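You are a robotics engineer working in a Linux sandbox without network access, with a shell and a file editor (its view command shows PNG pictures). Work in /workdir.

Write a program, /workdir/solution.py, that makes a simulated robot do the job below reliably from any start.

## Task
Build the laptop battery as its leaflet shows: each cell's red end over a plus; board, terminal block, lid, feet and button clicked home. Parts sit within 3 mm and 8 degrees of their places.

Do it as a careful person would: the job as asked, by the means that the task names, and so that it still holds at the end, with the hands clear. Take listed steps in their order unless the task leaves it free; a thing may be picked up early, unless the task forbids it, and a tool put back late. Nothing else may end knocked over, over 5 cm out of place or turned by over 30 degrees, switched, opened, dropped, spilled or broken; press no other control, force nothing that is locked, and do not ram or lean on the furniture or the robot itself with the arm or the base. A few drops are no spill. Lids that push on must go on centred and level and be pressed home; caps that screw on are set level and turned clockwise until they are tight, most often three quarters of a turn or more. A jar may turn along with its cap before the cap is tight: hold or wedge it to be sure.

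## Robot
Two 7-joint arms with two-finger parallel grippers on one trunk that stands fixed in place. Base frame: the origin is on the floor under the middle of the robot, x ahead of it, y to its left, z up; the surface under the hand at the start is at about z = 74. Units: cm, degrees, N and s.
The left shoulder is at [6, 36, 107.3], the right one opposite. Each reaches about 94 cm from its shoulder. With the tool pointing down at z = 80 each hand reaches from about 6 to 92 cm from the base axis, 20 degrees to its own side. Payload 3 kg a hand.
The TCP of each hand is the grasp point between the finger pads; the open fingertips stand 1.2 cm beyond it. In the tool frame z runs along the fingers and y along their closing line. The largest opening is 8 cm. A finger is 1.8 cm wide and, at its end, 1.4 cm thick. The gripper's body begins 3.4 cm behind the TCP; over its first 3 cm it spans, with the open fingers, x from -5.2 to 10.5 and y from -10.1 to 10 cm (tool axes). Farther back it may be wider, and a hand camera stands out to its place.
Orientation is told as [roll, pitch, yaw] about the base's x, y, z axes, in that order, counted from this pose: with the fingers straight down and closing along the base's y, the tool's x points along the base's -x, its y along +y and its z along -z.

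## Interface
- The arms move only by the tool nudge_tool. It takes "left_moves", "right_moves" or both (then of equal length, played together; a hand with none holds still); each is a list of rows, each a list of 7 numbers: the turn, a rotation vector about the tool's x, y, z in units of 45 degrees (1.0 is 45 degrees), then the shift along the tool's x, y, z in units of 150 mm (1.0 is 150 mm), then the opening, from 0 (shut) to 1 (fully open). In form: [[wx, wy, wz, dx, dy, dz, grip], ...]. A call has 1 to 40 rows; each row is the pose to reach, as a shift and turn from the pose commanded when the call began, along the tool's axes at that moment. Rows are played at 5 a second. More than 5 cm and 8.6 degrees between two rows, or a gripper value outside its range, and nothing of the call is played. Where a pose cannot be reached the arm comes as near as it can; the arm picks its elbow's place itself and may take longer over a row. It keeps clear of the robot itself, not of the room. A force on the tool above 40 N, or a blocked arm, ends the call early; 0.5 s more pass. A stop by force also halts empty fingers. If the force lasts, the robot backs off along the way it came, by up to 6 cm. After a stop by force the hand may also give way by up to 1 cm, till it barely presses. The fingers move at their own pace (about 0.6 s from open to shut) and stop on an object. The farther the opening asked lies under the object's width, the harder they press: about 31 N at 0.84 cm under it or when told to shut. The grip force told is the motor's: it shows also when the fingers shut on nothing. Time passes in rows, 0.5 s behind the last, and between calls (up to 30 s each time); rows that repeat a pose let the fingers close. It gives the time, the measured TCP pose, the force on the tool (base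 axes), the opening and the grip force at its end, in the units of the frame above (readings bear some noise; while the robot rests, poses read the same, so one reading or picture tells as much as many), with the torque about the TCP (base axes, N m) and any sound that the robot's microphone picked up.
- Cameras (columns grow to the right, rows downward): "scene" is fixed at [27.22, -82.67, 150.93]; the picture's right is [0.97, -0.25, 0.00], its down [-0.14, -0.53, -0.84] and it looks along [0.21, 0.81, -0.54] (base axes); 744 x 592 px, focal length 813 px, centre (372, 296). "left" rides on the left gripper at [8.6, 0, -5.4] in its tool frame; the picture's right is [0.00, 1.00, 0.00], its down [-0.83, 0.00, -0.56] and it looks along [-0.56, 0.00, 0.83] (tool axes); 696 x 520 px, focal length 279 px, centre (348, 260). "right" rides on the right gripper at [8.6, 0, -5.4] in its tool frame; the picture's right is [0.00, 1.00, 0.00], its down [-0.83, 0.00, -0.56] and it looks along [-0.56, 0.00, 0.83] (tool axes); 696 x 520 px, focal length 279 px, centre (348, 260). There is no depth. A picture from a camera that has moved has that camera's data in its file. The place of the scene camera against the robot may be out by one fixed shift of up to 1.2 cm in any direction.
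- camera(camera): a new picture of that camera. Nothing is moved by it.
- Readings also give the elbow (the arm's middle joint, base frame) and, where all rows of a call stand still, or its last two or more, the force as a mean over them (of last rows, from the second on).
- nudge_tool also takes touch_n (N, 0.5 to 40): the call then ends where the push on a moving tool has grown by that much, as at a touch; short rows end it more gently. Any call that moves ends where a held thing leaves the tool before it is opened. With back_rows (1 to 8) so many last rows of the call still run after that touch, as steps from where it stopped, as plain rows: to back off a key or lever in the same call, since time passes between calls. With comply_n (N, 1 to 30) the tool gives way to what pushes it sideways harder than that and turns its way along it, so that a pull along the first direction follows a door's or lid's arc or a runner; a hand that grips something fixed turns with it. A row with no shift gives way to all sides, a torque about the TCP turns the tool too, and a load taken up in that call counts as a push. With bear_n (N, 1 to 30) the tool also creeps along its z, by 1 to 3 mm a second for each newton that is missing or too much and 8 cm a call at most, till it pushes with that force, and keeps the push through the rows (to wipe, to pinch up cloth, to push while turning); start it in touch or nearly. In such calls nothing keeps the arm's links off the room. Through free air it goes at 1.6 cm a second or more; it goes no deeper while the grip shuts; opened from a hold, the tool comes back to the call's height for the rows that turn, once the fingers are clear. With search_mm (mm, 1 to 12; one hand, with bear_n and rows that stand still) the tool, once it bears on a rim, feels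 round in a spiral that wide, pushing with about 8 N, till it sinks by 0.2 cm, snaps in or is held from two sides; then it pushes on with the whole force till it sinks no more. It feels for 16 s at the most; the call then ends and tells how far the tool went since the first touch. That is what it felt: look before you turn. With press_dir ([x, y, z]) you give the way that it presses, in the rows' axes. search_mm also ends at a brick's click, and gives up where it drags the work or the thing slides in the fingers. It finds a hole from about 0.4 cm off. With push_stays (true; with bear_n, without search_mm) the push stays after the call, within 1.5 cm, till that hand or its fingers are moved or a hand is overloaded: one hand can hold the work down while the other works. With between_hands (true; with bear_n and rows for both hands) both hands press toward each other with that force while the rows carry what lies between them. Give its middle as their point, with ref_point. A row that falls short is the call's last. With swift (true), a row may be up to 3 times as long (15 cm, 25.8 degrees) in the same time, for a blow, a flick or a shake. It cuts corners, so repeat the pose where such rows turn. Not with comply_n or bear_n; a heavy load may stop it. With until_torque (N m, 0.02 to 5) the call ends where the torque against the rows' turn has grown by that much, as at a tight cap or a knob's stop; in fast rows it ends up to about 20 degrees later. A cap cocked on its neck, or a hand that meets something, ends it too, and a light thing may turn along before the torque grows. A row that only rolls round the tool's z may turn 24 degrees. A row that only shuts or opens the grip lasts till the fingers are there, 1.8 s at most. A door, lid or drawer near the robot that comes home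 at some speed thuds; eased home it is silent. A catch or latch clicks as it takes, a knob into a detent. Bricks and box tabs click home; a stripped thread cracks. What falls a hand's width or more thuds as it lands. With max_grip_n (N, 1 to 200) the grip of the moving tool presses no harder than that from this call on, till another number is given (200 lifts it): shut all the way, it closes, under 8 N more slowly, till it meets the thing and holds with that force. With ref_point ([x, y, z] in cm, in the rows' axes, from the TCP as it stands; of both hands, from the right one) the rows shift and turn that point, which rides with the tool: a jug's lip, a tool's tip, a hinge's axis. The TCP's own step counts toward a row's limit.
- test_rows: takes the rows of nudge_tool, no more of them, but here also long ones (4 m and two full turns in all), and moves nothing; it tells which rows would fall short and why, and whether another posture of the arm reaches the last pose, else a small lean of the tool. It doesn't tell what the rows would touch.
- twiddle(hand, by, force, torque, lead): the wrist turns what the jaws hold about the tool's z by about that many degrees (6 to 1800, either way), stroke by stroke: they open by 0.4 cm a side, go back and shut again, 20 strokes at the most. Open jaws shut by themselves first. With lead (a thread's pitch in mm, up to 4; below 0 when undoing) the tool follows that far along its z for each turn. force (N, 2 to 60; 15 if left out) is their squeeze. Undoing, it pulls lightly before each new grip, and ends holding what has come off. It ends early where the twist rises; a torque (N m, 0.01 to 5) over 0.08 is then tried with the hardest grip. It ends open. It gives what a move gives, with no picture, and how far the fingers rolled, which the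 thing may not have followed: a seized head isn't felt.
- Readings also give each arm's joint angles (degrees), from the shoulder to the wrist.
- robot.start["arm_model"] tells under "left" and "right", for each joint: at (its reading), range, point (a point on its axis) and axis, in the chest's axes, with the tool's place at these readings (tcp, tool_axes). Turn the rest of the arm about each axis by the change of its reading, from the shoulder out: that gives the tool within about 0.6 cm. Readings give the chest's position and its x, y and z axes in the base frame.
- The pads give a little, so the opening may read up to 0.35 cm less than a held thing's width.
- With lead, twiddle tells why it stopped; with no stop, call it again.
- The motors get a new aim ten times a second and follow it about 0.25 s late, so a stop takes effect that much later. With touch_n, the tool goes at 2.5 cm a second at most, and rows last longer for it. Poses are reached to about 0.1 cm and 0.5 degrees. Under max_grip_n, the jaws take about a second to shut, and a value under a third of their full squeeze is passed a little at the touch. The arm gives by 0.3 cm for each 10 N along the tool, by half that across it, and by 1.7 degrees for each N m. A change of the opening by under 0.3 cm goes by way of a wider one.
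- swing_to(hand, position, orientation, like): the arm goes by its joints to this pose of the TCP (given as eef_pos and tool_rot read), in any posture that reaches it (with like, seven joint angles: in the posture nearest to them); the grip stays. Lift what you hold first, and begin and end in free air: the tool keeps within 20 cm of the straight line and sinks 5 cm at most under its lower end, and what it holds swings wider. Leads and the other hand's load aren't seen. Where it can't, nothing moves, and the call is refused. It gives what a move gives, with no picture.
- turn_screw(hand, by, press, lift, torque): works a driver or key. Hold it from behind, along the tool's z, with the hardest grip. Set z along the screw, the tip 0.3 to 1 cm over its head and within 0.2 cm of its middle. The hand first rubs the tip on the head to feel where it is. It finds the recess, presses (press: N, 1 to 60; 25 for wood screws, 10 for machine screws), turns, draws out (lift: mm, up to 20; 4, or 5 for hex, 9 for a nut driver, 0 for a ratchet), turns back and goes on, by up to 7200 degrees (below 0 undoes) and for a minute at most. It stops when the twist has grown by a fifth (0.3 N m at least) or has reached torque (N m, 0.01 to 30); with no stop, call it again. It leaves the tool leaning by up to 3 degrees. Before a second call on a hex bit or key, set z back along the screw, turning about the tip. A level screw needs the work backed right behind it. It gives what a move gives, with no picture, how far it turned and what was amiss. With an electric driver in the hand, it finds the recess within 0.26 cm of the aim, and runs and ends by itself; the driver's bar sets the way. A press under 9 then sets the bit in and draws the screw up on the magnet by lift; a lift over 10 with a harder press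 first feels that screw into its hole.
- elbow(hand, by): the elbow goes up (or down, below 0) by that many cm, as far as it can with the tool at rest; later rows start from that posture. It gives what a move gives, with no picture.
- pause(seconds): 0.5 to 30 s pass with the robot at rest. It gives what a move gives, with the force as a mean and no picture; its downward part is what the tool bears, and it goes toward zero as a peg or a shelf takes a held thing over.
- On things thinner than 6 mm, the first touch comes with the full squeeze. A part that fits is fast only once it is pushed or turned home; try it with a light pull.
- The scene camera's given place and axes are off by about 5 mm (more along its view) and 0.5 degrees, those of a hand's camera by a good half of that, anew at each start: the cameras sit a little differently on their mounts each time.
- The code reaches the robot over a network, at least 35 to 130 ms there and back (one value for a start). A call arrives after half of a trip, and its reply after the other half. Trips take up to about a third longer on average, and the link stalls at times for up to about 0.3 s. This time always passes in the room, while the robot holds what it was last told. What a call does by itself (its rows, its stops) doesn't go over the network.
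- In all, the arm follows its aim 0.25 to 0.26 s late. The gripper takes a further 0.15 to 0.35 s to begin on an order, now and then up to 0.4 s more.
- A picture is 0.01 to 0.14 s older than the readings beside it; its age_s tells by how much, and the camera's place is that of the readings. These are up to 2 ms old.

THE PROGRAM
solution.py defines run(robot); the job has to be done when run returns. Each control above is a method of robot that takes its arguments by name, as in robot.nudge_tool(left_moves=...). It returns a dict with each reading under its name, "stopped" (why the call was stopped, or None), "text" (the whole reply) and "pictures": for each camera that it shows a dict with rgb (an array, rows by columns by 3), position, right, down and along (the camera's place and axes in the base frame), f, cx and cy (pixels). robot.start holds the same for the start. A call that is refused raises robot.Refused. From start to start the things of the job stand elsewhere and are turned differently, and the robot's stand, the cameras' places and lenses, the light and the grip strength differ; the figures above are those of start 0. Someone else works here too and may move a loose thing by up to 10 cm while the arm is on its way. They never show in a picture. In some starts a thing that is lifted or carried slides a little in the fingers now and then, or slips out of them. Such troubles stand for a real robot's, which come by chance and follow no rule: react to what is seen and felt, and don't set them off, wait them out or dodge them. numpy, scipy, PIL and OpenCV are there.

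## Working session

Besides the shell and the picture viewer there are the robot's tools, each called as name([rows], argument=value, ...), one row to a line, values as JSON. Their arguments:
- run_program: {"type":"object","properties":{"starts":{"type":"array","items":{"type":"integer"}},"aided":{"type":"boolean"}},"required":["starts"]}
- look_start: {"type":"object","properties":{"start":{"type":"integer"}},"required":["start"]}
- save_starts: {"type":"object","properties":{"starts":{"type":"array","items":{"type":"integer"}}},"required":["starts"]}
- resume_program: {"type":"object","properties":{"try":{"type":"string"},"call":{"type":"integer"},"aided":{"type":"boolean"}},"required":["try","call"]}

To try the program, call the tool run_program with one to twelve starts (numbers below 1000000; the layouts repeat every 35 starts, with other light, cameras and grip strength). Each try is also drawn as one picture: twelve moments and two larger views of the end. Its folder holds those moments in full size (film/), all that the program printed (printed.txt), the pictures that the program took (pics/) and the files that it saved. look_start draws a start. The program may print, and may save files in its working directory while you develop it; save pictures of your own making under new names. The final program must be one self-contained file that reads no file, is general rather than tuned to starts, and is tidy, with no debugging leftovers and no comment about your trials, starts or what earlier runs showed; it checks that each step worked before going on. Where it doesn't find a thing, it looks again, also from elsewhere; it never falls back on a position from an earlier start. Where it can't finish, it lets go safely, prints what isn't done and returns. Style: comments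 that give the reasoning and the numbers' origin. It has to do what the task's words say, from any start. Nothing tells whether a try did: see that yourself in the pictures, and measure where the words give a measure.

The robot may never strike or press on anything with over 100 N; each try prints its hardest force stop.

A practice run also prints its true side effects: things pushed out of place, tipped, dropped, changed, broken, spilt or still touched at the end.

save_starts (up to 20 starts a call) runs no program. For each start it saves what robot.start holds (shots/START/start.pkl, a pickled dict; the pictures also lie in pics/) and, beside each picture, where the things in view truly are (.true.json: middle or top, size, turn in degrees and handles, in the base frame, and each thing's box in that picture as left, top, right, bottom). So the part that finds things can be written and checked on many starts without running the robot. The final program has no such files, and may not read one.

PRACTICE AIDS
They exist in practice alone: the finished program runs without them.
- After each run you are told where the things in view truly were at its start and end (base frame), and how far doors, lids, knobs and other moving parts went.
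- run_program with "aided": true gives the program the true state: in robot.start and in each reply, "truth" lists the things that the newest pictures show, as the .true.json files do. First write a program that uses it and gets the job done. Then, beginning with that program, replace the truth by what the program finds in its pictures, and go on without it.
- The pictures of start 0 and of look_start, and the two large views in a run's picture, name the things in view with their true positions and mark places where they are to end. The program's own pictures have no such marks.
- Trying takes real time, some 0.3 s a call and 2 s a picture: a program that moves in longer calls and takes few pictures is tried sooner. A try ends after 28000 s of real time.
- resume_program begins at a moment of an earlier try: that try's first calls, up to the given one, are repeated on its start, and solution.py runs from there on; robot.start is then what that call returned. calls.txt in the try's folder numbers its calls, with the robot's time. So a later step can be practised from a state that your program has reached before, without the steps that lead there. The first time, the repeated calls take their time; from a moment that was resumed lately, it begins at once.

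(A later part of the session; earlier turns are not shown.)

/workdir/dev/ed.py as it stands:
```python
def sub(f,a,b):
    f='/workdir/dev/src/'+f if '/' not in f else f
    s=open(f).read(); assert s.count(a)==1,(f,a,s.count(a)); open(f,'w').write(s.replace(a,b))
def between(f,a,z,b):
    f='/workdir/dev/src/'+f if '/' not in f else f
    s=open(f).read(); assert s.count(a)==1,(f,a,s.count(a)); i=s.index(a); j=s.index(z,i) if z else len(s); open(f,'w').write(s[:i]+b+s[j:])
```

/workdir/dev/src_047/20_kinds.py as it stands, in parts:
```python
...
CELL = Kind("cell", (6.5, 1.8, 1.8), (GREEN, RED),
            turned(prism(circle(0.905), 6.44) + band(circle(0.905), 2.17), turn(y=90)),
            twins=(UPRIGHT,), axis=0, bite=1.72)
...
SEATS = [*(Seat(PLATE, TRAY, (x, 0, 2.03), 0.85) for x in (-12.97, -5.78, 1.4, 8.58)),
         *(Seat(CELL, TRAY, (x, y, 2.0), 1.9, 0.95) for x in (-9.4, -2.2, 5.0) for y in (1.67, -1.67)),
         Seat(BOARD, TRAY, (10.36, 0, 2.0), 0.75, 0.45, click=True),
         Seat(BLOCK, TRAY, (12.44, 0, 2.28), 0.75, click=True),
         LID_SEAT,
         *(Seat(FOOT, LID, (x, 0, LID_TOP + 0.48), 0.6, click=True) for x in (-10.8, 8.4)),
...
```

```bash
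cd /workdir && cat dev/inside.py | head -40; OMP_NUM_THREADS=1 python dev/inside.py 047
```

```text
"""inside.py RUN: from a final-build run, rectify and measure the open battery just before the lid went on -> out/inside.png"""
exec(open('dev/load.py').read())
dbg=lambda *a:None
tiles=[]
for run in sorted(glob.glob('runs/%s_*'%sys.argv[1]),key=start_of):
    files=sorted(glob.glob(run+'/pics/*_left.png'),key=lambda f:int(os.path.basename(f).split('_')[0]))[1:]
    metas=[json.load(open(f[:-3]+'json')) for f in files]
    first=json.load(open(run+'/pics/000_left.json')); mount=inv(FINGERS_DOWN)@camera_pose(first); mount[:3,3]=CAMERA_AT
    cam=Camera(mount.copy())
    def view(k):
        p=dict(metas[k]); p['rgb']=cv2.imread(files[k])[...,::-1]; return View(p,camera_pose(p)@inv(mount),8.0,cam)
    k0=next(k for k in range(5) if spot_tray(view(k)) is not None)
    V=[view(k) for k in range(k0,k0+6)]; tray=spot_tray(V[0]); tray=calibrate(V[1:],tray); tray[2,3]=74.0; tray=calibrate(V[1:],tray,True); cam.table_tone=table_tone(V,tray)
    eyes=np.array([carry(inv(tray),m['position']) for m in metas])
    trip=[k for k in range(len(eyes)-2) if all(abs(eyes[k+i]-(x,0,19))[[0,2]].max()<2.5 for i,x in enumerate((-9,0,9)))]
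    best=None
    for k in trip:
        W=[view(k+i) for i in range(3)]
        if fit(CELL,tray@shift(*SEATS[5].place),W,lying_slack(CELL,tray,0.15,0.03,0.3,2)).score>0.4: best=W
    if best is None: print(run,'no look before the lid'); continue
    W=best; solids=[box(tray,x,y,(0,top)) for x,y,top in TRAY_BUILD]+[box(tray,(-13.6,13.6),(-2.9,2.9),(0,1.45))]
    D=[];S=[];red=[]
    for s in SEATS[:12]:
        P=tray@shift(*s.place); scr=solids+[(tray@shift(*o.place),0.9*o.kind.half) for o in SEATS[:12] if o is not s]
        f=fit(s.kind,P,W,lying_slack(s.kind,P,0.15,0.1,2,2),scr); d=difference(P,f.pose); D.append((norm(d[:3]),norm(d[3:]))); S.append(f.score)
        if s.kind is CELL: red.append(np.allclose(right_way_round(CELL,f.pose,W,scr),f.pose))
    D=np.array(D); print(run[5:],'worst %.2f cm (%s) %.1f deg'%(D[:,0].max(),SEATS[D[:,0].argmax()].kind.name,D[:,1].max()),'least score %.2f'%min(S),'red ends right',sum(red))
    grid=plane_grid(tray@shift(z=2.7),(-15,15),(-4,4),0.05)[::-1]
    w=np.array([v.worth(grid) for v in W])**4+1e-30; im=sum(v.rgb_at(grid)*x[...,None] for v,x in zip(W,w))/w.sum(0)[...,None]
    im=np.ascontiguousarray((255*(im/255)**0.7).astype(np.uint8)[...,::-1]); cv2.putText(im,str(start_of(run)),(4,14),0,0.5,(0,255,255),1); tiles.append(im)
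cv2.imwrite('out/inside.png',montage(tiles,2))
047_start224 worst 0.20 cm (cell) 4.2 deg least score 0.60 red ends right 6
047_start225 worst 0.19 cm (cell) 5.6 deg least score 0.51 red ends right 6
047_start226 worst 0.23 cm (cell) 8.4 deg least score 0.54 red ends right 6
047_start227 worst 0.15 cm (cell) 4.2 deg least score 0.66 red ends right 6
047_start228 worst 0.20 cm (cell) 10.8 deg least score 0.59 red ends right 6
047_start229 worst 0.16 cm (cell) 2.5 deg least score 0.55 red ends right 6
047_start230 worst 0.28 cm (cell) 8.8 deg least score 0.55 red ends right 6
047_start231 worst 0.18 cm (cell) 5.2 deg least score 0.54 red ends right 6
047_start232 worst 0.15 cm (cell) 6.3 deg least score 0.60 red ends right 6
047_start233 worst 0.21 cm (cell) 4.7 deg least score 0.57 red ends right 6
047_start234 worst 0.30 cm (cell) 8.1 deg least score 0.56 red ends right 6
047_start235 worst 0.13 cm (cell) 5.2 deg least score 0.61 red ends right 6
```

View /workdir/out/inside.png

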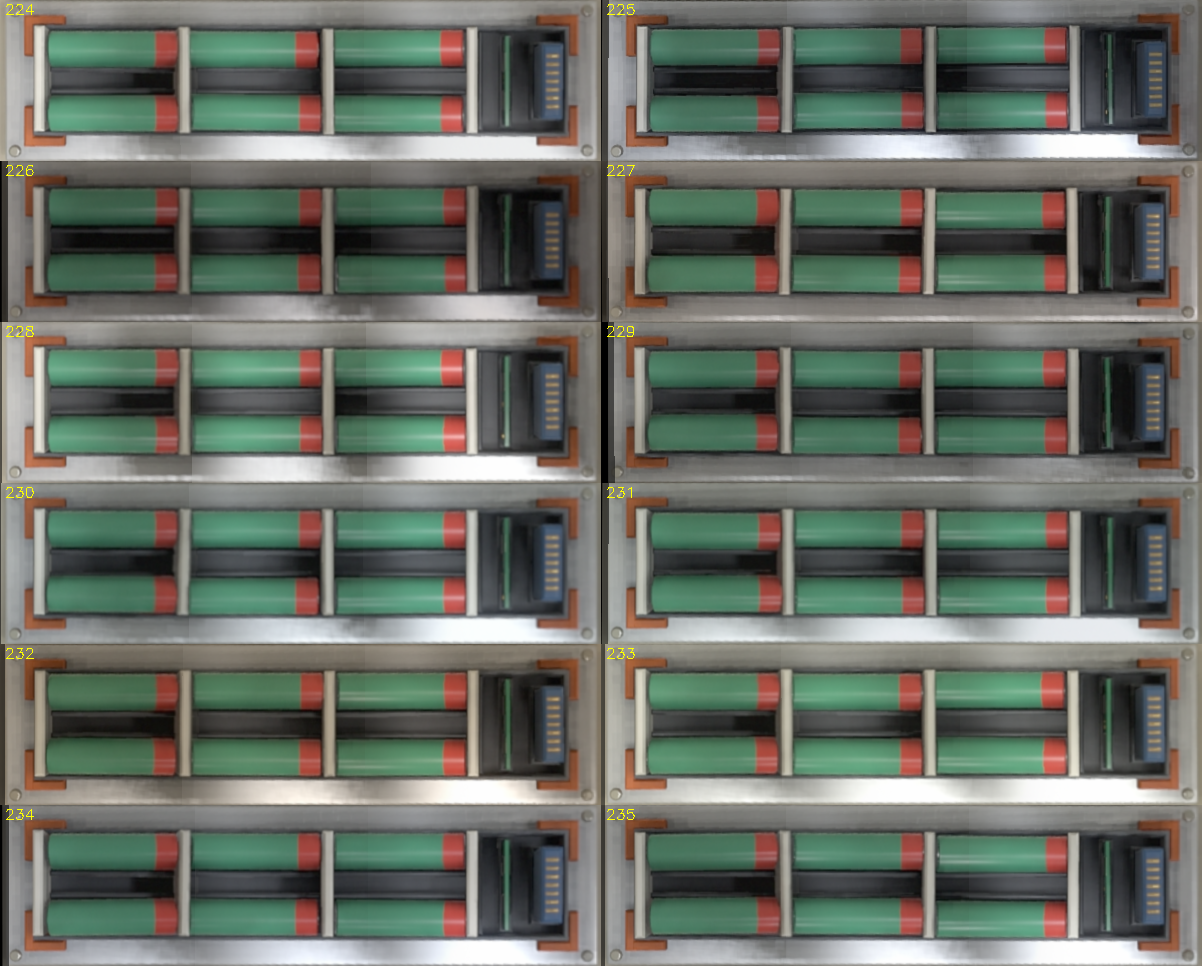

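```bash
cd /workdir && cat dev/check.py; python dev/check.py 043 | cut -c1-220
```

```text
"""check.py RUN: per try, the worst true misses of the hidden parts at the last look before the lid (aided), own measures, and clicks"""
exec(open('dev/load.py').read())
import re
for run in sorted(glob.glob('runs/%s_*'%sys.argv[1]),key=start_of):
    if not os.path.exists(run+'/cal.npz'): continue
    tray=np.load(run+'/cal.npz')['tray']; log=open(run+'/log.txt').read(); last={}
    for m in map(json.loads,open(run+'/views.jsonl')):
        for t in m['truth'] or []:
            k=KINDS.get(t['name'].split()[-1]); c=carry(inv(tray),t['centre'])
            for s in SEATS[:12]:
                if s.kind is k and norm(c-s.place)<1.2: last[s]=(norm(c-s.place),max(0 if k is CELL else min(t['tilt'],180-t['tilt']),abs(wrap(t['yaw']+90)) if k is CELL else abs(abs(t['yaw'])-90)))
    heard=' '.join(re.findall(r"'heard': '([^']*)'",log))
    own=[np.array(m.split(),float) for m in re.findall(r'THERE (?:cell|contact plate|board) True \d \S+ \[(.*?)\]',log)][-11:]
    print(run[5:],'seen %d'%len(last),'worst',np.max(list(last.values()) or [[0,0]],0),'own %.2f'%max([norm(o[:2]) for o in own] or [9]),'snap',heard.count('snap'),'pop',heard.count('pop'),'thud',heard.count('thud'),'searches',log.count('SEARCHED'),'boardtries',log.count('LOWERED board'),'setbacks',log.count('Looking again'),re.findall(r'REAL.*',log))
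043_start127 seen 12 worst [0.2 1. ] own 0.14 snap 6 pop 0 thud 0 searches 2 boardtries 1 setbacks 4 ['REAL 1029 cpu 42']
043_start141 seen 12 worst [0.17 0.  ] own 0.19 snap 6 pop 0 thud 0 searches 1 boardtries 1 setbacks 3 ['REAL 1034 cpu 41']
043_start148 seen 12 worst [0.13 1.  ] own 0.13 snap 6 pop 0 thud 0 searches 2 boardtries 1 setbacks 3 ['REAL 1056 cpu 43']
043_start161 seen 12 worst [0.15 1.  ] own 0.12 snap 6 pop 0 thud 0 searches 0 boardtries 1 setbacks 2 ['REAL 1090 cpu 53']
043_start162 seen 12 worst [0.19 1.  ] own 0.12 snap 6 pop 0 thud 0 searches 0 boardtries 1 setbacks 2 ['REAL 914 cpu 41']
043_start172 seen 12 worst [0.12 1.  ] own 0.17 snap 6 pop 0 thud 0 searches 2 boardtries 1 setbacks 6 ['REAL 1069 cpu 53']
043_start176 seen 12 worst [0.18 1.  ] own 0.14 snap 6 pop 0 thud 0 searches 4 boardtries 1 setbacks 2 ['REAL 974 cpu 39']
043_start181 seen 12 worst [0.16 1.  ] own 0.16 snap 6 pop 0 thud 0 searches 4 boardtries 1 setbacks 3 ['REAL 1137 cpu 48']
043_start200 seen 6 worst [0.59 2.  ] own 0.15 snap 0 pop 0 thud 0 searches 8 boardtries 0 setbacks 15 ['REAL 1231 cpu 135']
043_start213 seen 0 worst [0 0] own 9.00 snap 0 pop 0 thud 0 searches 0 boardtries 0 setbacks 10 ['REAL 531 cpu 97']
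043_start218 seen 12 worst [0.2 1. ] own 0.14 snap 6 pop 0 thud 0 searches 2 boardtries 1 setbacks 2 ['REAL 1155 cpu 61']
043_start223 seen 12 worst [0.15 1.  ] own 0.15 snap 6 pop 0 thud 0 searches 1 boardtries 1 setbacks 5 ['REAL 1297 cpu 100']
```

```bash
cd /workdir && python - <<'E'
exec(open('dev/ed.py').read())
sub('dev/inside.py',"D.append((norm(d[:3]),norm(d[3:])))","D.append((norm(d[:2]),norm(d[4 if s.kind is CELL else 3:]),abs(d[2])))")
sub('dev/inside.py',"'least score","'(%s) dz %.2f'%(SEATS[D[:,1].argmax()].kind.name,D[:,2].max()),'least score")
E
OMP_NUM_THREADS=1 python dev/inside.py 047; ./mk dev/inject.py
```

```text
047_start224 worst 0.20 cm (cell) 4.2 deg (contact plate) dz 0.12 least score 0.60 red ends right 6
047_start225 worst 0.14 cm (contact plate) 5.6 deg (board) dz 0.15 least score 0.51 red ends right 6
047_start226 worst 0.15 cm (cell) 8.4 deg (contact plate) dz 0.19 least score 0.54 red ends right 6
047_start227 worst 0.12 cm (cell) 4.2 deg (contact plate) dz 0.12 least score 0.66 red ends right 6
047_start228 worst 0.18 cm (cell) 10.8 deg (contact plate) dz 0.12 least score 0.59 red ends right 6
047_start229 worst 0.13 cm (cell) 2.5 deg (cell) dz 0.11 least score 0.55 red ends right 6
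047_start230 worst 0.21 cm (cell) 8.8 deg (contact plate) dz 0.18 least score 0.55 red ends right 6
047_start231 worst 0.18 cm (cell) 5.2 deg (contact plate) dz 0.10 least score 0.54 red ends right 6
047_start232 worst 0.13 cm (cell) 6.3 deg (contact plate) dz 0.14 least score 0.60 red ends right 6
047_start233 worst 0.20 cm (cell) 4.7 deg (contact plate) dz 0.09 least score 0.57 red ends right 6
047_start234 worst 0.23 cm (cell) 8.1 deg (contact plate) dz 0.19 least score 0.56 red ends right 6
047_start235 worst 0.13 cm (cell) 5.2 deg (contact plate) dz 0.07 least score 0.61 red ends right 6
```

run_program(starts=[200,225,229,109,110,111,143,155,178,188,191,159], aided=true)

```text
start 200: the program ran to its end; ended at 1093 s after 658 calls; force stops 0; side effects: none; picture: runs/048_start200/film.png
truly, at the start (base frame, cm): battery cell middle [71.4, 50.6, 74.9], turned -180.0 degrees; battery cell middle [59.0, 32.0, 74.9], turned 178.0 degrees; battery cell middle [80.0, 46.9, 74.9], turned -109.0 degrees; battery cell middle [46.1, 33.3, 74.9], turned -3.0 degrees; battery cell middle [44.7, 47.6, 74.9], turned -66.0 degrees; battery cell middle [70.3, 31.5, 74.9], turned 170.0 degrees; contact plate middle [43.5, 19.4, 74.9], turned 56.0 degrees; contact plate middle [58.4, 52.6, 74.9], turned -82.0 degrees; contact plate middle [53.9, 44.8, 74.6], turned 90.0 degrees; contact plate middle [69.3, -8.8, 74.9], turned 58.0 degrees; protection board middle [51.2, 9.2, 75.4], turned -95.0 degrees; terminal block middle [55.7, 1.3, 75.2], turned 70.0 degrees; battery lid middle [76.8, 14.8, 74.9], turned -84.0 degrees; battery foot middle [50.2, 2.3, 74.5], turned -156.0 degrees; battery foot middle [55.4, -10.0, 74.5], turned -132.0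 degrees; release button middle [51.3, -10.3, 74.6], turned 42.0 degrees
truly, at the end (base frame, cm): terminal block middle [63.8, 3.1, 76.3], turned 90.0 degrees; battery lid middle [63.8, 15.5, 76.9], turned -90.0 degrees; battery foot middle [63.7, 26.3, 77.8], turned -156.0 degrees; battery foot middle [63.8, 7.1, 77.8], turned -117.0 degrees; release button middle [63.7, 21.7, 77.9], turned 90.0 degrees; cell rest middle [63.2, 40.0, 74.3], turned -90.0 degrees; slotted stand middle [51.9, 17.2, 74.6], turned -95.0 degrees; battery shell middle [63.8, 15.5, 75.4], turned -90.0 degrees
Looking again, as the hand did not arrive (the held thing left the tool).
Looking again, as the hand did not arrive (the held thing left the tool).
Looking again, as the hand did not arrive (the held thing left the tool).
The battery is built.

start 225: the program ran to its end; ended at 1505 s after 790 calls; force stops 0; side effects: none; picture: runs/048_start225/film.png
truly, at the start (base frame, cm): battery cell middle [71.0, 60.2, 74.9], turned -50.0 degrees; battery cell middle [57.2, 50.0, 75.3], turned 90.0 degrees; battery cell middle [77.4, 45.6, 74.9], turned 85.0 degrees; battery cell middle [62.2, 50.9, 75.4], turned -123.0 degrees; battery cell middle [45.6, 59.7, 74.9], turned -158.0 degrees; battery cell middle [46.4, 41.2, 74.9], turned 87.0 degrees; contact plate middle [44.4, 52.0, 74.9], turned 65.0 degrees; contact plate middle [52.0, 41.4, 74.9], turned 122.0 degrees; contact plate middle [48.3, 7.1, 74.9], turned -152.0 degrees; contact plate middle [44.0, 14.1, 74.9], turned 128.0 degrees; protection board middle [52.7, 15.3, 75.4], turned -86.0 degrees; terminal block middle [51.8, -0.1, 75.2], turned -18.0 degrees; battery lid middle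 [74.3, 25.7, 74.9], turned -89.0 degrees; battery foot middle [54.4, 9.7, 74.5], turned 103.0 degrees; battery foot middle [63.3, 1.3, 74.5], turned -118.0 degrees; release button middle [56.2, 3.5, 74.6], turned -77.0 degrees
truly, at the end (base frame, cm): battery cell middle [74.5, 64.5, 74.9], turned -11.0 degrees; battery cell middle [65.5, 27.8, 76.0], turned -90.0 degrees; battery cell middle [62.1, 27.7, 76.0], turned -90.0 degrees; battery cell middle [62.1, 34.8, 76.0], turned -89.0 degrees; battery cell middle [65.5, 20.5, 76.0], turned -90.0 degrees; battery cell middle [65.5, 34.9, 76.0], turned -90.0 degrees; contact plate middle [63.8, 24.2, 76.0], turned -90.0 degrees; contact plate middle [63.8, 31.3, 76.0], turned -90.0 degrees; contact plate middle [63.8, 38.6, 76.0], turned -90.0 degrees; contact plate middle [63.7, 17.0, 76.0], turned -90.0 degrees; protection board middle [52.6, 15.4, 75.4], turned -86.0 degrees; terminal block middle [51.8, -0.1, 75.2], turned -18.0 degrees; battery lid middle [74.3, 25.7, 74.9], turned -89.0 degrees; battery foot middle [54.4, 9.7, 74.5], turned 103.0 degrees; battery foot middle [63.3, 1.3, 74.5], turned -118.0 degrees; release button middle [56.2, 3.5, 74.6], turned -77.0 degrees
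Looking again, as the hand did not arrive (the held thing left the tool).
Looking again, as the fingers did not close on the contact plate.
Looking again, as the hand did not arrive (stopped in row 13 (left hand): the held thing left the tool; the commanded pose is now the measured one).
Looking again, as the hand did not arrive (the held thing left the tool).
Looking again, as the hand did not arrive (the held thing left the tool).
Looking again, as the hand did not arrive (stopped in row 4 (left hand): the held thing left the tool; the commanded pose is now the measured one).
Looking again, as there is no way to grip a cell.
Looking again, as there is no way to grip a cell.
Looking again, as there is no way to grip a cell.
Looking again, as there is no way to grip a cell.
Looking again, as there is no way to grip a cell.
Looking again, as there is no way to grip a cell.
Looking again, as there is no way to grip a cell.
Looking again, as there is no way to grip a cell.
Looking again, as there is no way to grip a cell.
Looking again, as there is no way to grip a cell.
Not built in: cell, board, terminal block, lid, foot, foot, button.

start 229: the program ran to its end; ended at 1484 s after 831 calls; force stops 0; side effects: none; picture: runs/048_start229/film.png
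truly, at the start (base frame, cm): battery cell middle [37.0, 50.7, 75.2], turned -177.0 degrees; battery cell middle [42.9, 18.8, 74.9], turned 98.0 degrees; battery cell middle [66.7, 47.4, 74.9], turned -108.0 degrees; battery cell middle [63.2, 60.4, 74.9], turned -38.0 degrees; battery cell middle [54.5, 56.1, 75.1], turned -136.0 degrees; battery cell middle [32.4, 58.5, 74.9], turned 101.0 degrees; contact plate middle [45.1, 59.8, 74.9], turned 18.0 degrees; contact plate middle [41.8, 7.2, 74.9], turned 180.0 degrees; contact plate middle [34.9, 34.2, 75.2], turned 30.0 degrees; contact plate middle [33.8, 42.0, 74.9], turned 22.0 degrees; protection board middle [34.8, 14.2, 75.4], turned -94.0 degrees; terminal block middle [54.6, 0.3, 75.2], turned 157.0 degrees; battery lid middle [60.1, 25.0, 74.9], turned -92.0 degrees; battery foot middle [60.0, 0.6, 74.5], turned 81.0 degrees; battery foot middle [54.1, 13.5, 74.5], turned 102.0 degrees; release button middle [30.2, 41.4, 74.6], turned 87.0 degrees
truly, at the end (base frame, cm): terminal block middle [48.7, 13.1, 76.3], turned 90.0 degrees; battery lid middle [48.7, 25.5, 76.9], turned -90.0 degrees; battery foot middle [48.7, 36.3, 77.8], turned 96.0 degrees; battery foot middle [48.7, 17.1, 77.8], turned -150.0 degrees; release button middle [48.7, 31.7, 77.9], turned -90.0 degrees; cell rest middle [49.8, 49.6, 74.3], turned -90.0 degrees; slotted stand middle [35.4, 22.2, 74.6], turned -94.0 degrees; parts stand middle [46.2, -66.0, 74.7], turned -90.0 degrees; battery shell middle [48.7, 25.5, 75.4], turned -90.0 degrees
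Looking again, as the hand did not arrive (the held thing left the tool).
Looking again, as there is no free way.
Looking again, as the hand did not arrive (the held thing left the tool).
Looking again, as the hand did not arrive (the held thing left the tool).
Looking again, as the hand did not arrive (the held thing left the tool).
Looking again, as the hand did not arrive (the held thing left the tool).
Looking again, as the hand did not arrive (the held thing left the tool).
Looking again, as the hand did not arrive (the held thing left the tool).
Looking again, as the hand did not arrive (the held thing left the tool).
Looking again, as the hand did not arrive (the held thing left the tool).
The battery is built.

start 109: the program ran to its end; ended at 1340 s after 872 calls; force stops 0; side effects: bt cell on the floor; picture: runs/048_start109/film.png
truly, at the start (base frame, cm): battery cell middle [38.6, 50.0, 74.9], turned 85.0 degrees; battery cell middle [28.9, 22.5, 74.9], turned -103.0 degrees; battery cell middle [28.6, 39.0, 74.9], turned 93.0 degrees; battery cell middle [69.5, 42.8, 74.9], turned 131.0 degrees; battery cell middle [51.6, 33.1, 74.9], turned 11.0 degrees; battery cell middle [61.8, 23.1, 74.9], turned 36.0 degrees; contact plate middle [40.8, -3.8, 74.9], turned -166.0 degrees; contact plate middle [31.7, 7.6, 74.9], turned -5.0 degrees; contact plate middle [38.8, 32.1, 74.9], turned -140.0 degrees; contact plate middle [28.7, 0.1, 74.9], turned 179.0 degrees; protection board middle [38.0, 8.3, 75.4], turned -91.0 degrees; terminal block middle [60.5, 30.4, 75.2], turned -111.0 degrees; battery lid middle [60.1, 2.7, 74.9], turned 95.0 degrees; battery foot middle [55.2, 24.0, 74.5], turned -106.0 degrees; battery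 foot middle [47.8, -13.9, 74.5], turned 173.0 degrees; release button middle [53.5, -4.3, 74.6], turned -102.0 degrees
truly, at the end (base frame, cm): battery cell middle [47.0, 17.7, 76.0], turned -90.0 degrees; battery cell middle [50.4, 10.5, 76.0], turned -90.0 degrees; battery cell middle [47.0, 24.9, 76.0], turned -89.0 degrees; battery cell middle [50.5, 17.7, 76.0], turned -90.0 degrees; battery cell middle [50.5, 24.8, 76.0], turned -90.0 degrees; contact plate middle [48.8, 14.1, 76.0], turned -90.0 degrees; contact plate middle [48.8, 21.3, 76.0], turned -90.0 degrees; contact plate middle [48.8, 28.6, 76.0], turned -90.0 degrees; contact plate middle [48.8, 7.0, 76.0], turned -90.0 degrees; protection board middle [38.0, 8.3, 75.4], turned -90.0 degrees; terminal block middle [60.5, 30.4, 75.2], turned -111.0 degrees; battery lid middle [60.1, 2.7, 74.9], turned 95.0 degrees; battery foot middle [55.2, 24.0, 74.5], turned -106.0 degrees; battery foot middle [47.8, -13.9, 74.5], turned 173.0 degrees; release button middle [53.5, -4.3, 74.6], turned -102.0 degrees; cell rest middle [48.2, 40.0, 74.3], turned -90.0 degrees
Looking again, as the hand did not arrive (stopped in row 21 (left hand): the held thing left the tool; the commanded pose is now the measured one).
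Looking again, as there is no free way.
Looking again, as the fingers did not close on the contact plate.
Looking again, as the hand did not arrive (the held thing left the tool).
Looking again, as the hand did not arrive (stopped in row 2 (left hand): the held thing left the tool; the commanded pose is now the measured one).
Looking again, as there is no free way.
Looking again, as the hand did not arrive (the held thing left the tool).
Not built in: cell, board, terminal block, lid, foot, foot, button.

start 110: the program ran to its end; ended at 1503 s after 871 calls; force stops 3, the hardest at 49 N; side effects: none; picture: runs/048_start110/film.png
truly, at the start (base frame, cm): battery cell middle [38.6, 35.8, 74.9], turned 171.0 degrees; battery cell middle [58.4, 46.1, 75.2], turned 102.0 degrees; battery cell middle [74.5, 44.9, 74.9], turned 111.0 degrees; battery cell middle [49.8, 50.0, 74.9], turned -34.0 degrees; battery cell middle [64.6, 50.0, 74.9], turned 86.0 degrees; battery cell middle [40.8, 45.4, 74.9], turned -170.0 degrees; contact plate middle [60.5, 38.7, 75.3], turned 155.0 degrees; contact plate middle [44.8, 29.7, 75.4], turned -105.0 degrees; contact plate middle [72.6, -10.7, 74.9], turned 49.0 degrees; contact plate middle [64.3, 34.0, 74.9], turned 97.0 degrees; protection board middle [43.5, 12.4, 75.4], turned -90.0 degrees; terminal block middle [45.5, -4.8, 75.2], turned -92.0 degrees; battery lid middle [73.5, 16.8, 74.9], turned -90.0 degrees; battery foot middle [55.2, -3.8, 74.5], turned 40.0 degrees; battery foot middle [72.5, -0.1, 74.5], turned 90.0 degrees; release button middle [51.5, 0.2, 74.6], turned 131.0 degrees
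truly, at the end (base frame, cm): terminal block middle [58.7, 3.1, 76.3], turned -90.0 degrees; battery lid middle [58.7, 15.5, 76.9], turned -90.0 degrees; battery foot middle [58.7, 26.3, 77.8], turned 55.0 degrees; battery foot middle [58.8, 7.1, 77.8], turned 75.0 degrees; release button middle [58.7, 21.7, 77.9], turned 90.0 degrees; slotted stand middle [43.5, 20.4, 74.6], turned -90.0 degrees; cell rest middle [58.1, 40.0, 74.3], turned -90.0 degrees
Looking at the room again: the leaflet is not in view.
Looking again, as the hand did not arrive (the held thing left the tool).
Looking again, as the fingers did not close on the contact plate.
Looking again, as the fingers did not close on the contact plate.
Looking again, as the hand did not arrive (the held thing left the tool).
Looking again, as the hand did not arrive (stopped in row 9 (left hand): the held thing left the tool; the commanded pose is now the measured one).
Looking again, as the hand did not arrive (stopped in row 18 (left hand): the held thing left the tool; the commanded pose is now the measured one).
Looking again, as the hand did not arrive (the held thing left the tool).
Looking again, as the hand did not arrive (the held thing left the tool).
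Looking again, as the hand did not arrive (the held thing left the tool).
Looking again, as the hand did not arrive (the held thing left the tool).
The battery is built.

start 111: the program ran to its end; ended at 2219 s after 1463 calls; force stops 0; side effects: bt cell on the floor; picture: runs/048_start111/film.png
truly, at the start (base frame, cm): battery cell middle [45.0, 29.5, 74.9], turned 112.0 degrees; battery cell middle [48.5, 43.8, 74.9], turned -133.0 degrees; battery cell middle [63.5, 50.4, 74.9], turned -179.0 degrees; battery cell middle [86.0, 39.0, 74.9], turned -98.0 degrees; battery cell middle [73.3, 49.9, 74.9], turned -16.0 degrees; battery cell middle [79.4, 33.7, 74.9], turned -107.0 degrees; contact plate middle [53.3, 5.1, 74.9], turned 88.0 degrees; contact plate middle [58.5, 34.2, 74.9], turned 100.0 degrees; contact plate middle [65.9, -7.1, 74.9], turned -66.0 degrees; contact plate middle [47.7, -6.6, 74.9], turned -42.0 degrees; protection board middle [53.6, 13.6, 75.4], turned -92.0 degrees; terminal block middle [55.0, -2.8, 75.2], turned -110.0 degrees; battery lid middle [74.1, 14.1, 74.9], turned -90.0 degrees; battery foot middle [47.5, -0.7, 74.5], turned 73.0 degrees; battery foot middle [75.9, -6.1, 74.5], turned 22.0 degrees; release button middle [71.5, -8.3, 74.6], turned -25.0 degrees
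truly, at the end (base frame, cm): battery cell middle [65.3, 25.0, 76.0], turned -90.0 degrees; battery cell middle [62.0, 25.0, 76.0], turned -90.0 degrees; battery cell middle [65.3, 10.5, 76.0], turned -90.0 degrees; battery cell middle [62.1, 17.7, 76.0], turned -90.0 degrees; battery cell middle [65.4, 17.7, 76.0], turned -90.0 degrees; contact plate middle [63.7, 7.0, 76.0], turned 90.0 degrees; contact plate middle [63.6, 21.4, 76.0], turned 90.0 degrees; contact plate middle [63.6, 28.6, 76.0], turned 90.0 degrees; contact plate middle [63.7, 14.2, 76.0], turned -90.0 degrees; protection board middle [53.6, 13.6, 75.4], turned -92.0 degrees; terminal block middle [55.0, -2.8, 75.2], turned -110.0 degrees; battery lid middle [74.1, 14.1, 74.9], turned -90.0 degrees; battery foot middle [47.5, -0.7, 74.5], turned 73.0 degrees; battery foot middle [75.9, -6.1, 74.5], turned 22.0 degrees; release button middle [71.5, -8.3, 74.6], turned -25.0 degrees; slotted stand middle [53.9, 21.6, 74.6], turned -92.0 degrees
Looking again, as the hand did not arrive (the held thing left the tool).
Looking again, as the hand did not arrive (the held thing left the tool).
Looking again, as the cell is no longer where it was.
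Looking again, as there is no free way.
Looking again, as the fingers did not close on the cell.
Looking again, as the cell is no longer where it was.
Looking again, as the fingers did not close on the cell.
Looking again, as there is no free way.
Looking again, as there is no free way.
Not built in: cell, board, terminal block, lid, foot, foot, button.

start 143: the program ran to its end; ended at 1152 s after 702 calls; force stops 0; side effects: none; picture: runs/048_start143/film.png
truly, at the start (base frame, cm): battery cell middle [59.7, 33.8, 75.1], turned -74.0 degrees; battery cell middle [47.7, 20.5, 74.9], turned 125.0 degrees; battery cell middle [64.4, 49.4, 74.9], turned 157.0 degrees; battery cell middle [81.3, 30.0, 74.9], turned 170.0 degrees; battery cell middle [84.8, 49.9, 74.9], turned -108.0 degrees; battery cell middle [75.1, 41.1, 75.4], turned -54.0 degrees; contact plate middle [59.3, 5.2, 74.9], turned 120.0 degrees; contact plate middle [49.8, 30.9, 74.9], turned -179.0 degrees; contact plate middle [55.0, 48.4, 74.9], turned 32.0 degrees; contact plate middle [82.1, -10.5, 74.9], turned 79.0 degrees; protection board middle [56.2, 10.5, 75.4], turned -90.0 degrees; terminal block middle [61.7, -0.8, 75.2], turned -14.0 degrees; battery lid middle [81.6, 12.4, 74.9], turned -98.0 degrees; battery foot middle [48.1, 10.9, 74.5], turned -14.0 degrees; battery foot middle [48.1, 0.4, 74.5], turned -135.0 degrees; release button middle [60.3, -7.1, 74.6], turned -56.0 degrees
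truly, at the end (base frame, cm): terminal block middle [68.7, 3.1, 76.3], turned -90.0 degrees; battery lid middle [68.7, 15.5, 76.9], turned -90.0 degrees; battery foot middle [68.7, 7.1, 77.8], turned -2.0 degrees; battery foot middle [68.7, 26.3, 77.8], turned -138.0 degrees; release button middle [68.7, 21.7, 77.9], turned -90.0 degrees; slotted stand middle [56.2, 18.5, 74.6], turned -90.0 degrees; cell rest middle [68.1, 40.0, 74.3], turned -90.0 degrees; battery shell middle [68.7, 15.5, 75.4], turned -90.0 degrees
Looking again, as the hand did not arrive (the held thing left the tool).
Looking again, as the hand did not arrive (the held thing left the tool).
Looking again, as the hand did not arrive (the held thing left the tool).
Looking again, as the board is not in the fingers.
Looking again, as the hand did not arrive (the held thing left the tool).
Looking again, as the hand did not arrive (the held thing left the tool).
Looking again, as the hand did not arrive (the held thing left the tool).
The battery is built.

start 155: the program ran to its end; ended at 1130 s after 653 calls; force stops 0; side effects: none; picture: runs/048_start155/film.png
truly, at the start (base frame, cm): battery cell middle [71.0, 60.2, 74.9], turned -50.0 degrees; battery cell middle [57.2, 50.0, 75.3], turned 90.0 degrees; battery cell middle [77.4, 45.6, 74.9], turned 85.0 degrees; battery cell middle [62.2, 50.9, 75.4], turned -123.0 degrees; battery cell middle [45.6, 59.7, 74.9], turned -158.0 degrees; battery cell middle [46.4, 41.2, 74.9], turned 87.0 degrees; contact plate middle [44.4, 52.0, 74.9], turned 65.0 degrees; contact plate middle [52.0, 41.4, 74.9], turned 122.0 degrees; contact plate middle [48.3, 7.1, 74.9], turned -152.0 degrees; contact plate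 middle [44.0, 14.1, 74.9], turned 128.0 degrees; protection board middle [52.7, 15.3, 75.4], turned -86.0 degrees; terminal block middle [51.8, -0.1, 75.2], turned -18.0 degrees; battery lid middle [74.3, 25.7, 74.9], turned -89.0 degrees; battery foot middle [54.4, 9.7, 74.5], turned 103.0 degrees; battery foot middle [63.3, 1.3, 74.5], turned -118.0 degrees; release button middle [56.2, 3.5, 74.6], turned -77.0 degrees
truly, at the end (base frame, cm): terminal block middle [63.7, 13.1, 76.3], turned -90.0 degrees; battery lid middle [63.7, 25.5, 76.9], turned -90.0 degrees; battery foot middle [63.7, 36.3, 77.8], turned 89.0 degrees; battery foot middle [63.7, 17.1, 77.8], turned -103.0 degrees; release button middle [63.7, 31.7, 77.9], turned -90.0 degrees
Looking again, as the hand did not arrive (the held thing left the tool).
Looking again, as the hand did not arrive (stopped in row 3 (left hand): the held thing left the tool; the commanded pose is now the measured one).
Looking again, as the hand did not arrive (the held thing left the tool).
Looking again, as the hand did not rise (stopped in row 5 (left hand): the held thing left the tool; the commanded pose is now the measured one).
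Looking again, as the hand did not arrive (stopped in row 9 (left hand): the held thing left the tool; the commanded pose is now the measured one).
Looking again, as the hand did not arrive (the held thing left the tool).
Looking again, as the hand did not arrive (the held thing left the tool).
The battery is built.

start 178: the program ran to its end; ended at 1164 s after 587 calls; force stops 0; side effects: none; picture: runs/048_start178/film.png
truly, at the start (base frame, cm): battery cell middle [59.7, 33.8, 75.1], turned -74.0 degrees; battery cell middle [47.7, 20.5, 74.9], turned 125.0 degrees; battery cell middle [64.4, 49.4, 74.9], turned 157.0 degrees; battery cell middle [81.3, 30.0, 74.9], turned 170.0 degrees; battery cell middle [84.8, 49.9, 74.9], turned -108.0 degrees; battery cell middle [75.1, 41.1, 75.4], turned -54.0 degrees; contact plate middle [59.3, 5.2, 74.9], turned 120.0 degrees; contact plate middle [49.8, 30.9, 74.9], turned -179.0 degrees; contact plate middle [55.0, 48.4, 74.9], turned 32.0 degrees; contact plate middle [82.1, -10.5, 74.9], turned 79.0 degrees; protection board middle [56.2, 10.5, 75.4], turned -90.0 degrees; terminal block middle [61.7, -0.8, 75.2], turned -14.0 degrees; battery lid middle [81.6, 12.4, 74.9], turned -98.0 degrees; battery foot middle [48.1, 10.9, 74.5], turned -14.0 degrees; battery foot middle [48.1, 0.4, 74.5], turned -135.0 degrees; release button middle [60.3, -7.1, 74.6], turned -56.0 degrees
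truly, at the end (base frame, cm): battery cell middle [70.3, 24.9, 76.0], turned -90.0 degrees; battery cell middle [67.1, 17.7, 76.0], turned -90.0 degrees; battery cell middle [66.1, 54.4, 74.9], turned 167.0 degrees; battery cell middle [70.4, 17.8, 76.0], turned -90.0 degrees; battery cell middle [70.4, 10.5, 76.0], turned -90.0 degrees; battery cell middle [67.0, 24.9, 76.0], turned -90.0 degrees; contact plate middle [68.7, 28.6, 76.0], turned 90.0 degrees; contact plate middle [68.7, 14.2, 76.0], turned -90.0 degrees; contact plate middle [68.7, 21.3, 76.0], turned 90.0 degrees; contact plate middle [68.7, 7.0, 76.0], turned 90.0 degrees; protection board middle [56.2, 10.5, 75.4], turned -90.0 degrees; terminal block middle [61.7, -0.8, 75.2], turned -14.0 degrees; battery lid middle [81.6, 12.4, 74.9], turned -98.0 degrees; battery foot middle [48.1, 10.9, 74.5], turned -14.0 degrees; battery foot middle [48.1, 0.4, 74.5], turned -135.0 degrees; release button middle [60.3, -7.1, 74.6], turned -56.0 degrees
Looking again, as the hand did not arrive (the held thing left the tool).
Looking again, as the hand did not arrive (the held thing left the tool).
Looking again, as the hand did not arrive (the held thing left the tool).
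Looking again, as there is no way to grip a cell.
Looking again, as there is no way to grip a cell.
Looking again, as there is no way to grip a cell.
Looking again, as there is no way to grip a cell.
Looking again, as there is no way to grip a cell.
Looking again, as there is no way to grip a cell.
Looking again, as there is no way to grip a cell.
Looking again, as there is no way to grip a cell.
Looking again, as there is no way to grip a cell.
Looking again, as there is no way to grip a cell.
Not built in: cell, board, terminal block, lid, foot, foot, button.

start 188: the program ran to its end; ended at 1286 s after 769 calls; force stops 0; side effects: none; picture: runs/048_start188/film.png
truly, at the start (base frame, cm): battery cell middle [28.2, 28.3, 74.9], turned 36.0 degrees; battery cell middle [37.8, 51.0, 74.9], turned -28.0 degrees; battery cell middle [60.6, 39.3, 75.3], turned -19.0 degrees; battery cell middle [48.2, 34.2, 74.9], turned 1.0 degrees; battery cell middle [55.2, 49.2, 74.9], turned 35.0 degrees; battery cell middle [37.2, 32.5, 74.9], turned -21.0 degrees; contact plate middle [42.8, 13.3, 74.9], turned -159.0 degrees; contact plate middle [28.9, 16.6, 74.9], turned 26.0 degrees; contact plate middle [39.1, 0.7, 74.9], turned 144.0 degrees; contact plate middle [42.0, -7.8, 74.9], turned -3.0 degrees; protection board middle [36.2, 10.5, 75.4], turned -90.0 degrees; terminal block middle [56.7, -4.9, 75.2], turned -116.0 degrees; battery lid middle [63.3, 11.2, 74.9], turned -90.0 degrees; battery foot middle [55.5, 14.6, 74.5], turned -90.0 degrees; battery foot middle [46.3, -7.0, 74.5], turned -63.0 degrees; release button middle [31.1, 3.9, 74.6], turned -47.0 degrees
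truly, at the end (base frame, cm): terminal block middle [48.7, 3.1, 76.3], turned -90.0 degrees; battery lid middle [48.7, 15.5, 76.9], turned -90.0 degrees; battery foot middle [48.7, 7.1, 77.8], turned -105.0 degrees; battery foot middle [48.7, 26.3, 77.8], turned -70.0 degrees; release button middle [48.7, 21.7, 77.9], turned -90.0 degrees; cell rest middle [48.2, 40.0, 74.3], turned -90.0 degrees; slotted stand middle [36.2, 18.5, 74.6], turned -90.0 degrees; battery shell middle [48.7, 15.5, 75.4], turned -90.0 degrees; parts stand middle [46.2, -76.0, 74.7], turned -90.0 degrees
Looking again, as the hand did not arrive (the held thing left the tool).
Looking again, as the hand did not arrive (stopped in row 9 (left hand): the held thing left the tool; the commanded pose is now the measured one).
Looking again, as the hand did not arrive (stopped in row 4 (left hand): the held thing left the tool; the commanded pose is now the measured one).
Looking again, as the hand did not arrive (the held thing left the tool).
Looking again, as the hand did not arrive (the held thing left the tool).
Looking again, as the hand did not arrive (the held thing left the tool).
Looking again, as the hand did not arrive (the held thing left the tool).
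Looking again, as the hand did not arrive (the held thing left the tool).
The battery is built.

start 191: the program ran to its end; ended at 1414 s after 834 calls; force stops 0; side effects: none; picture: runs/048_start191/film.png
truly, at the start (base frame, cm): battery cell middle [63.9, 60.5, 74.9], turned 18.0 degrees; battery cell middle [40.0, 51.7, 74.9], turned -159.0 degrees; battery cell middle [40.5, 38.7, 74.9], turned 93.0 degrees; battery cell middle [65.5, 42.6, 74.9], turned 165.0 degrees; battery cell middle [54.3, 44.7, 75.2], turned -114.0 degrees; battery cell middle [43.4, 46.1, 75.2], turned -3.0 degrees; contact plate middle [46.1, 7.3, 74.9], turned -126.0 degrees; contact plate middle [60.5, -0.5, 74.9], turned -121.0 degrees; contact plate middle [41.5, 1.1, 74.9], turned 154.0 degrees; contact plate middle [40.2, 19.2, 74.9], turned 125.0 degrees; protection board middle [47.6, 20.8, 75.4], turned -95.0 degrees; terminal block middle [59.5, 4.5, 75.2], turned 164.0 degrees; battery lid middle [69.8, 27.1, 74.9], turned -92.0 degrees; battery foot middle [70.4, 9.4, 74.5], turned 85.0 degrees; battery foot middle [80.1, 10.8, 74.5], turned 3.0 degrees; release button middle [46.1, 13.5, 74.6], turned -87.0 degrees
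truly, at the end (base frame, cm): terminal block middle [58.8, 13.1, 76.3], turned 90.0 degrees; battery lid middle [58.8, 25.5, 76.9], turned -90.0 degrees; battery foot middle [58.8, 36.3, 77.8], turned 102.0 degrees; battery foot middle [58.7, 17.1, 77.8], turned -5.0 degrees; release button middle [58.8, 31.7, 77.9], turned -90.0 degrees; slotted stand middle [48.3, 28.8, 74.6], turned -95.0 degrees; cell rest middle [57.3, 49.7, 74.3], turned -89.0 degrees
Looking again, as the hand did not arrive (the held thing left the tool).
Looking again, as the hand did not arrive (the held thing left the tool).
Looking again, as the hand did not arrive (stopped in row 9 (left hand): the held thing left the tool; the commanded pose is now the measured one).
Looking again, as the hand did not arrive (stopped in row 9 (left hand): the held thing left the tool; the commanded pose is now the measured one).
Looking again, as the hand did not arrive (the held thing left the tool).
Looking again, as the hand did not arrive (the held thing left the tool).
Looking again, as the hand did not arrive (the held thing left the tool).
Looking again, as the hand did not arrive (the held thing left the tool).
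Looking again, as the foot is no longer where it was.
Looking again, as the hand did not arrive (the held thing left the tool).
The battery is built.

start 159: the program ran to its end; ended at 1303 s after 732 calls; force stops 0; side effects: none; picture: runs/048_start159/film.png
truly, at the start (base frame, cm): battery cell middle [37.0, 50.7, 75.2], turned -177.0 degrees; battery cell middle [42.9, 18.8, 74.9], turned 98.0 degrees; battery cell middle [66.7, 47.4, 74.9], turned -108.0 degrees; battery cell middle [63.2, 60.4, 74.9], turned -38.0 degrees; battery cell middle [54.5, 56.1, 75.1], turned -136.0 degrees; battery cell middle [32.4, 58.5, 74.9], turned 101.0 degrees; contact plate middle [45.1, 59.8, 74.9], turned 18.0 degrees; contact plate middle [41.8, 7.2, 74.9], turned 180.0 degrees; contact plate middle [34.9, 34.2, 75.2], turned 30.0 degrees; contact plate middle [33.8, 42.0, 74.9], turned 22.0 degrees; protection board middle [34.8, 14.2, 75.4], turned -94.0 degrees; terminal block middle [54.6, 0.3, 75.2], turned 157.0 degrees; battery lid middle [60.1, 25.0, 74.9], turned -92.0 degrees; battery foot middle [60.0, 0.6, 74.5], turned 81.0 degrees; battery foot middle [54.1, 13.5, 74.5], turned 102.0 degrees; release button middle [30.2, 41.4, 74.6], turned 87.0 degrees
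truly, at the end (base frame, cm): terminal block middle [48.8, 13.1, 76.3], turned 90.0 degrees; battery lid middle [48.8, 25.5, 76.9], turned -90.0 degrees; battery foot middle [48.7, 36.3, 77.8], turned 135.0 degrees; battery foot middle [48.8, 17.1, 77.8], turned 86.0 degrees; release button middle [48.7, 31.7, 77.9], turned 90.0 degrees; cell rest middle [49.8, 49.6, 74.3], turned -90.0 degrees; battery shell middle [48.8, 25.5, 75.4], turned -90.0 degrees; slotted stand middle [35.4, 22.2, 74.6], turned -94.0 degrees; parts stand middle [46.2, -66.0, 74.7], turned -90.0 degrees
Looking again, as there is no free way.
Looking again, as there is no free way.
Looking again, as there is no free way.
Looking again, as the hand did not arrive (the held thing left the tool).
Looking again, as the hand did not arrive (the held thing left the tool).
Looking again, as the foot is no longer where it was.
Looking again, as the hand did not arrive (the held thing left the tool).
The battery is built.
```

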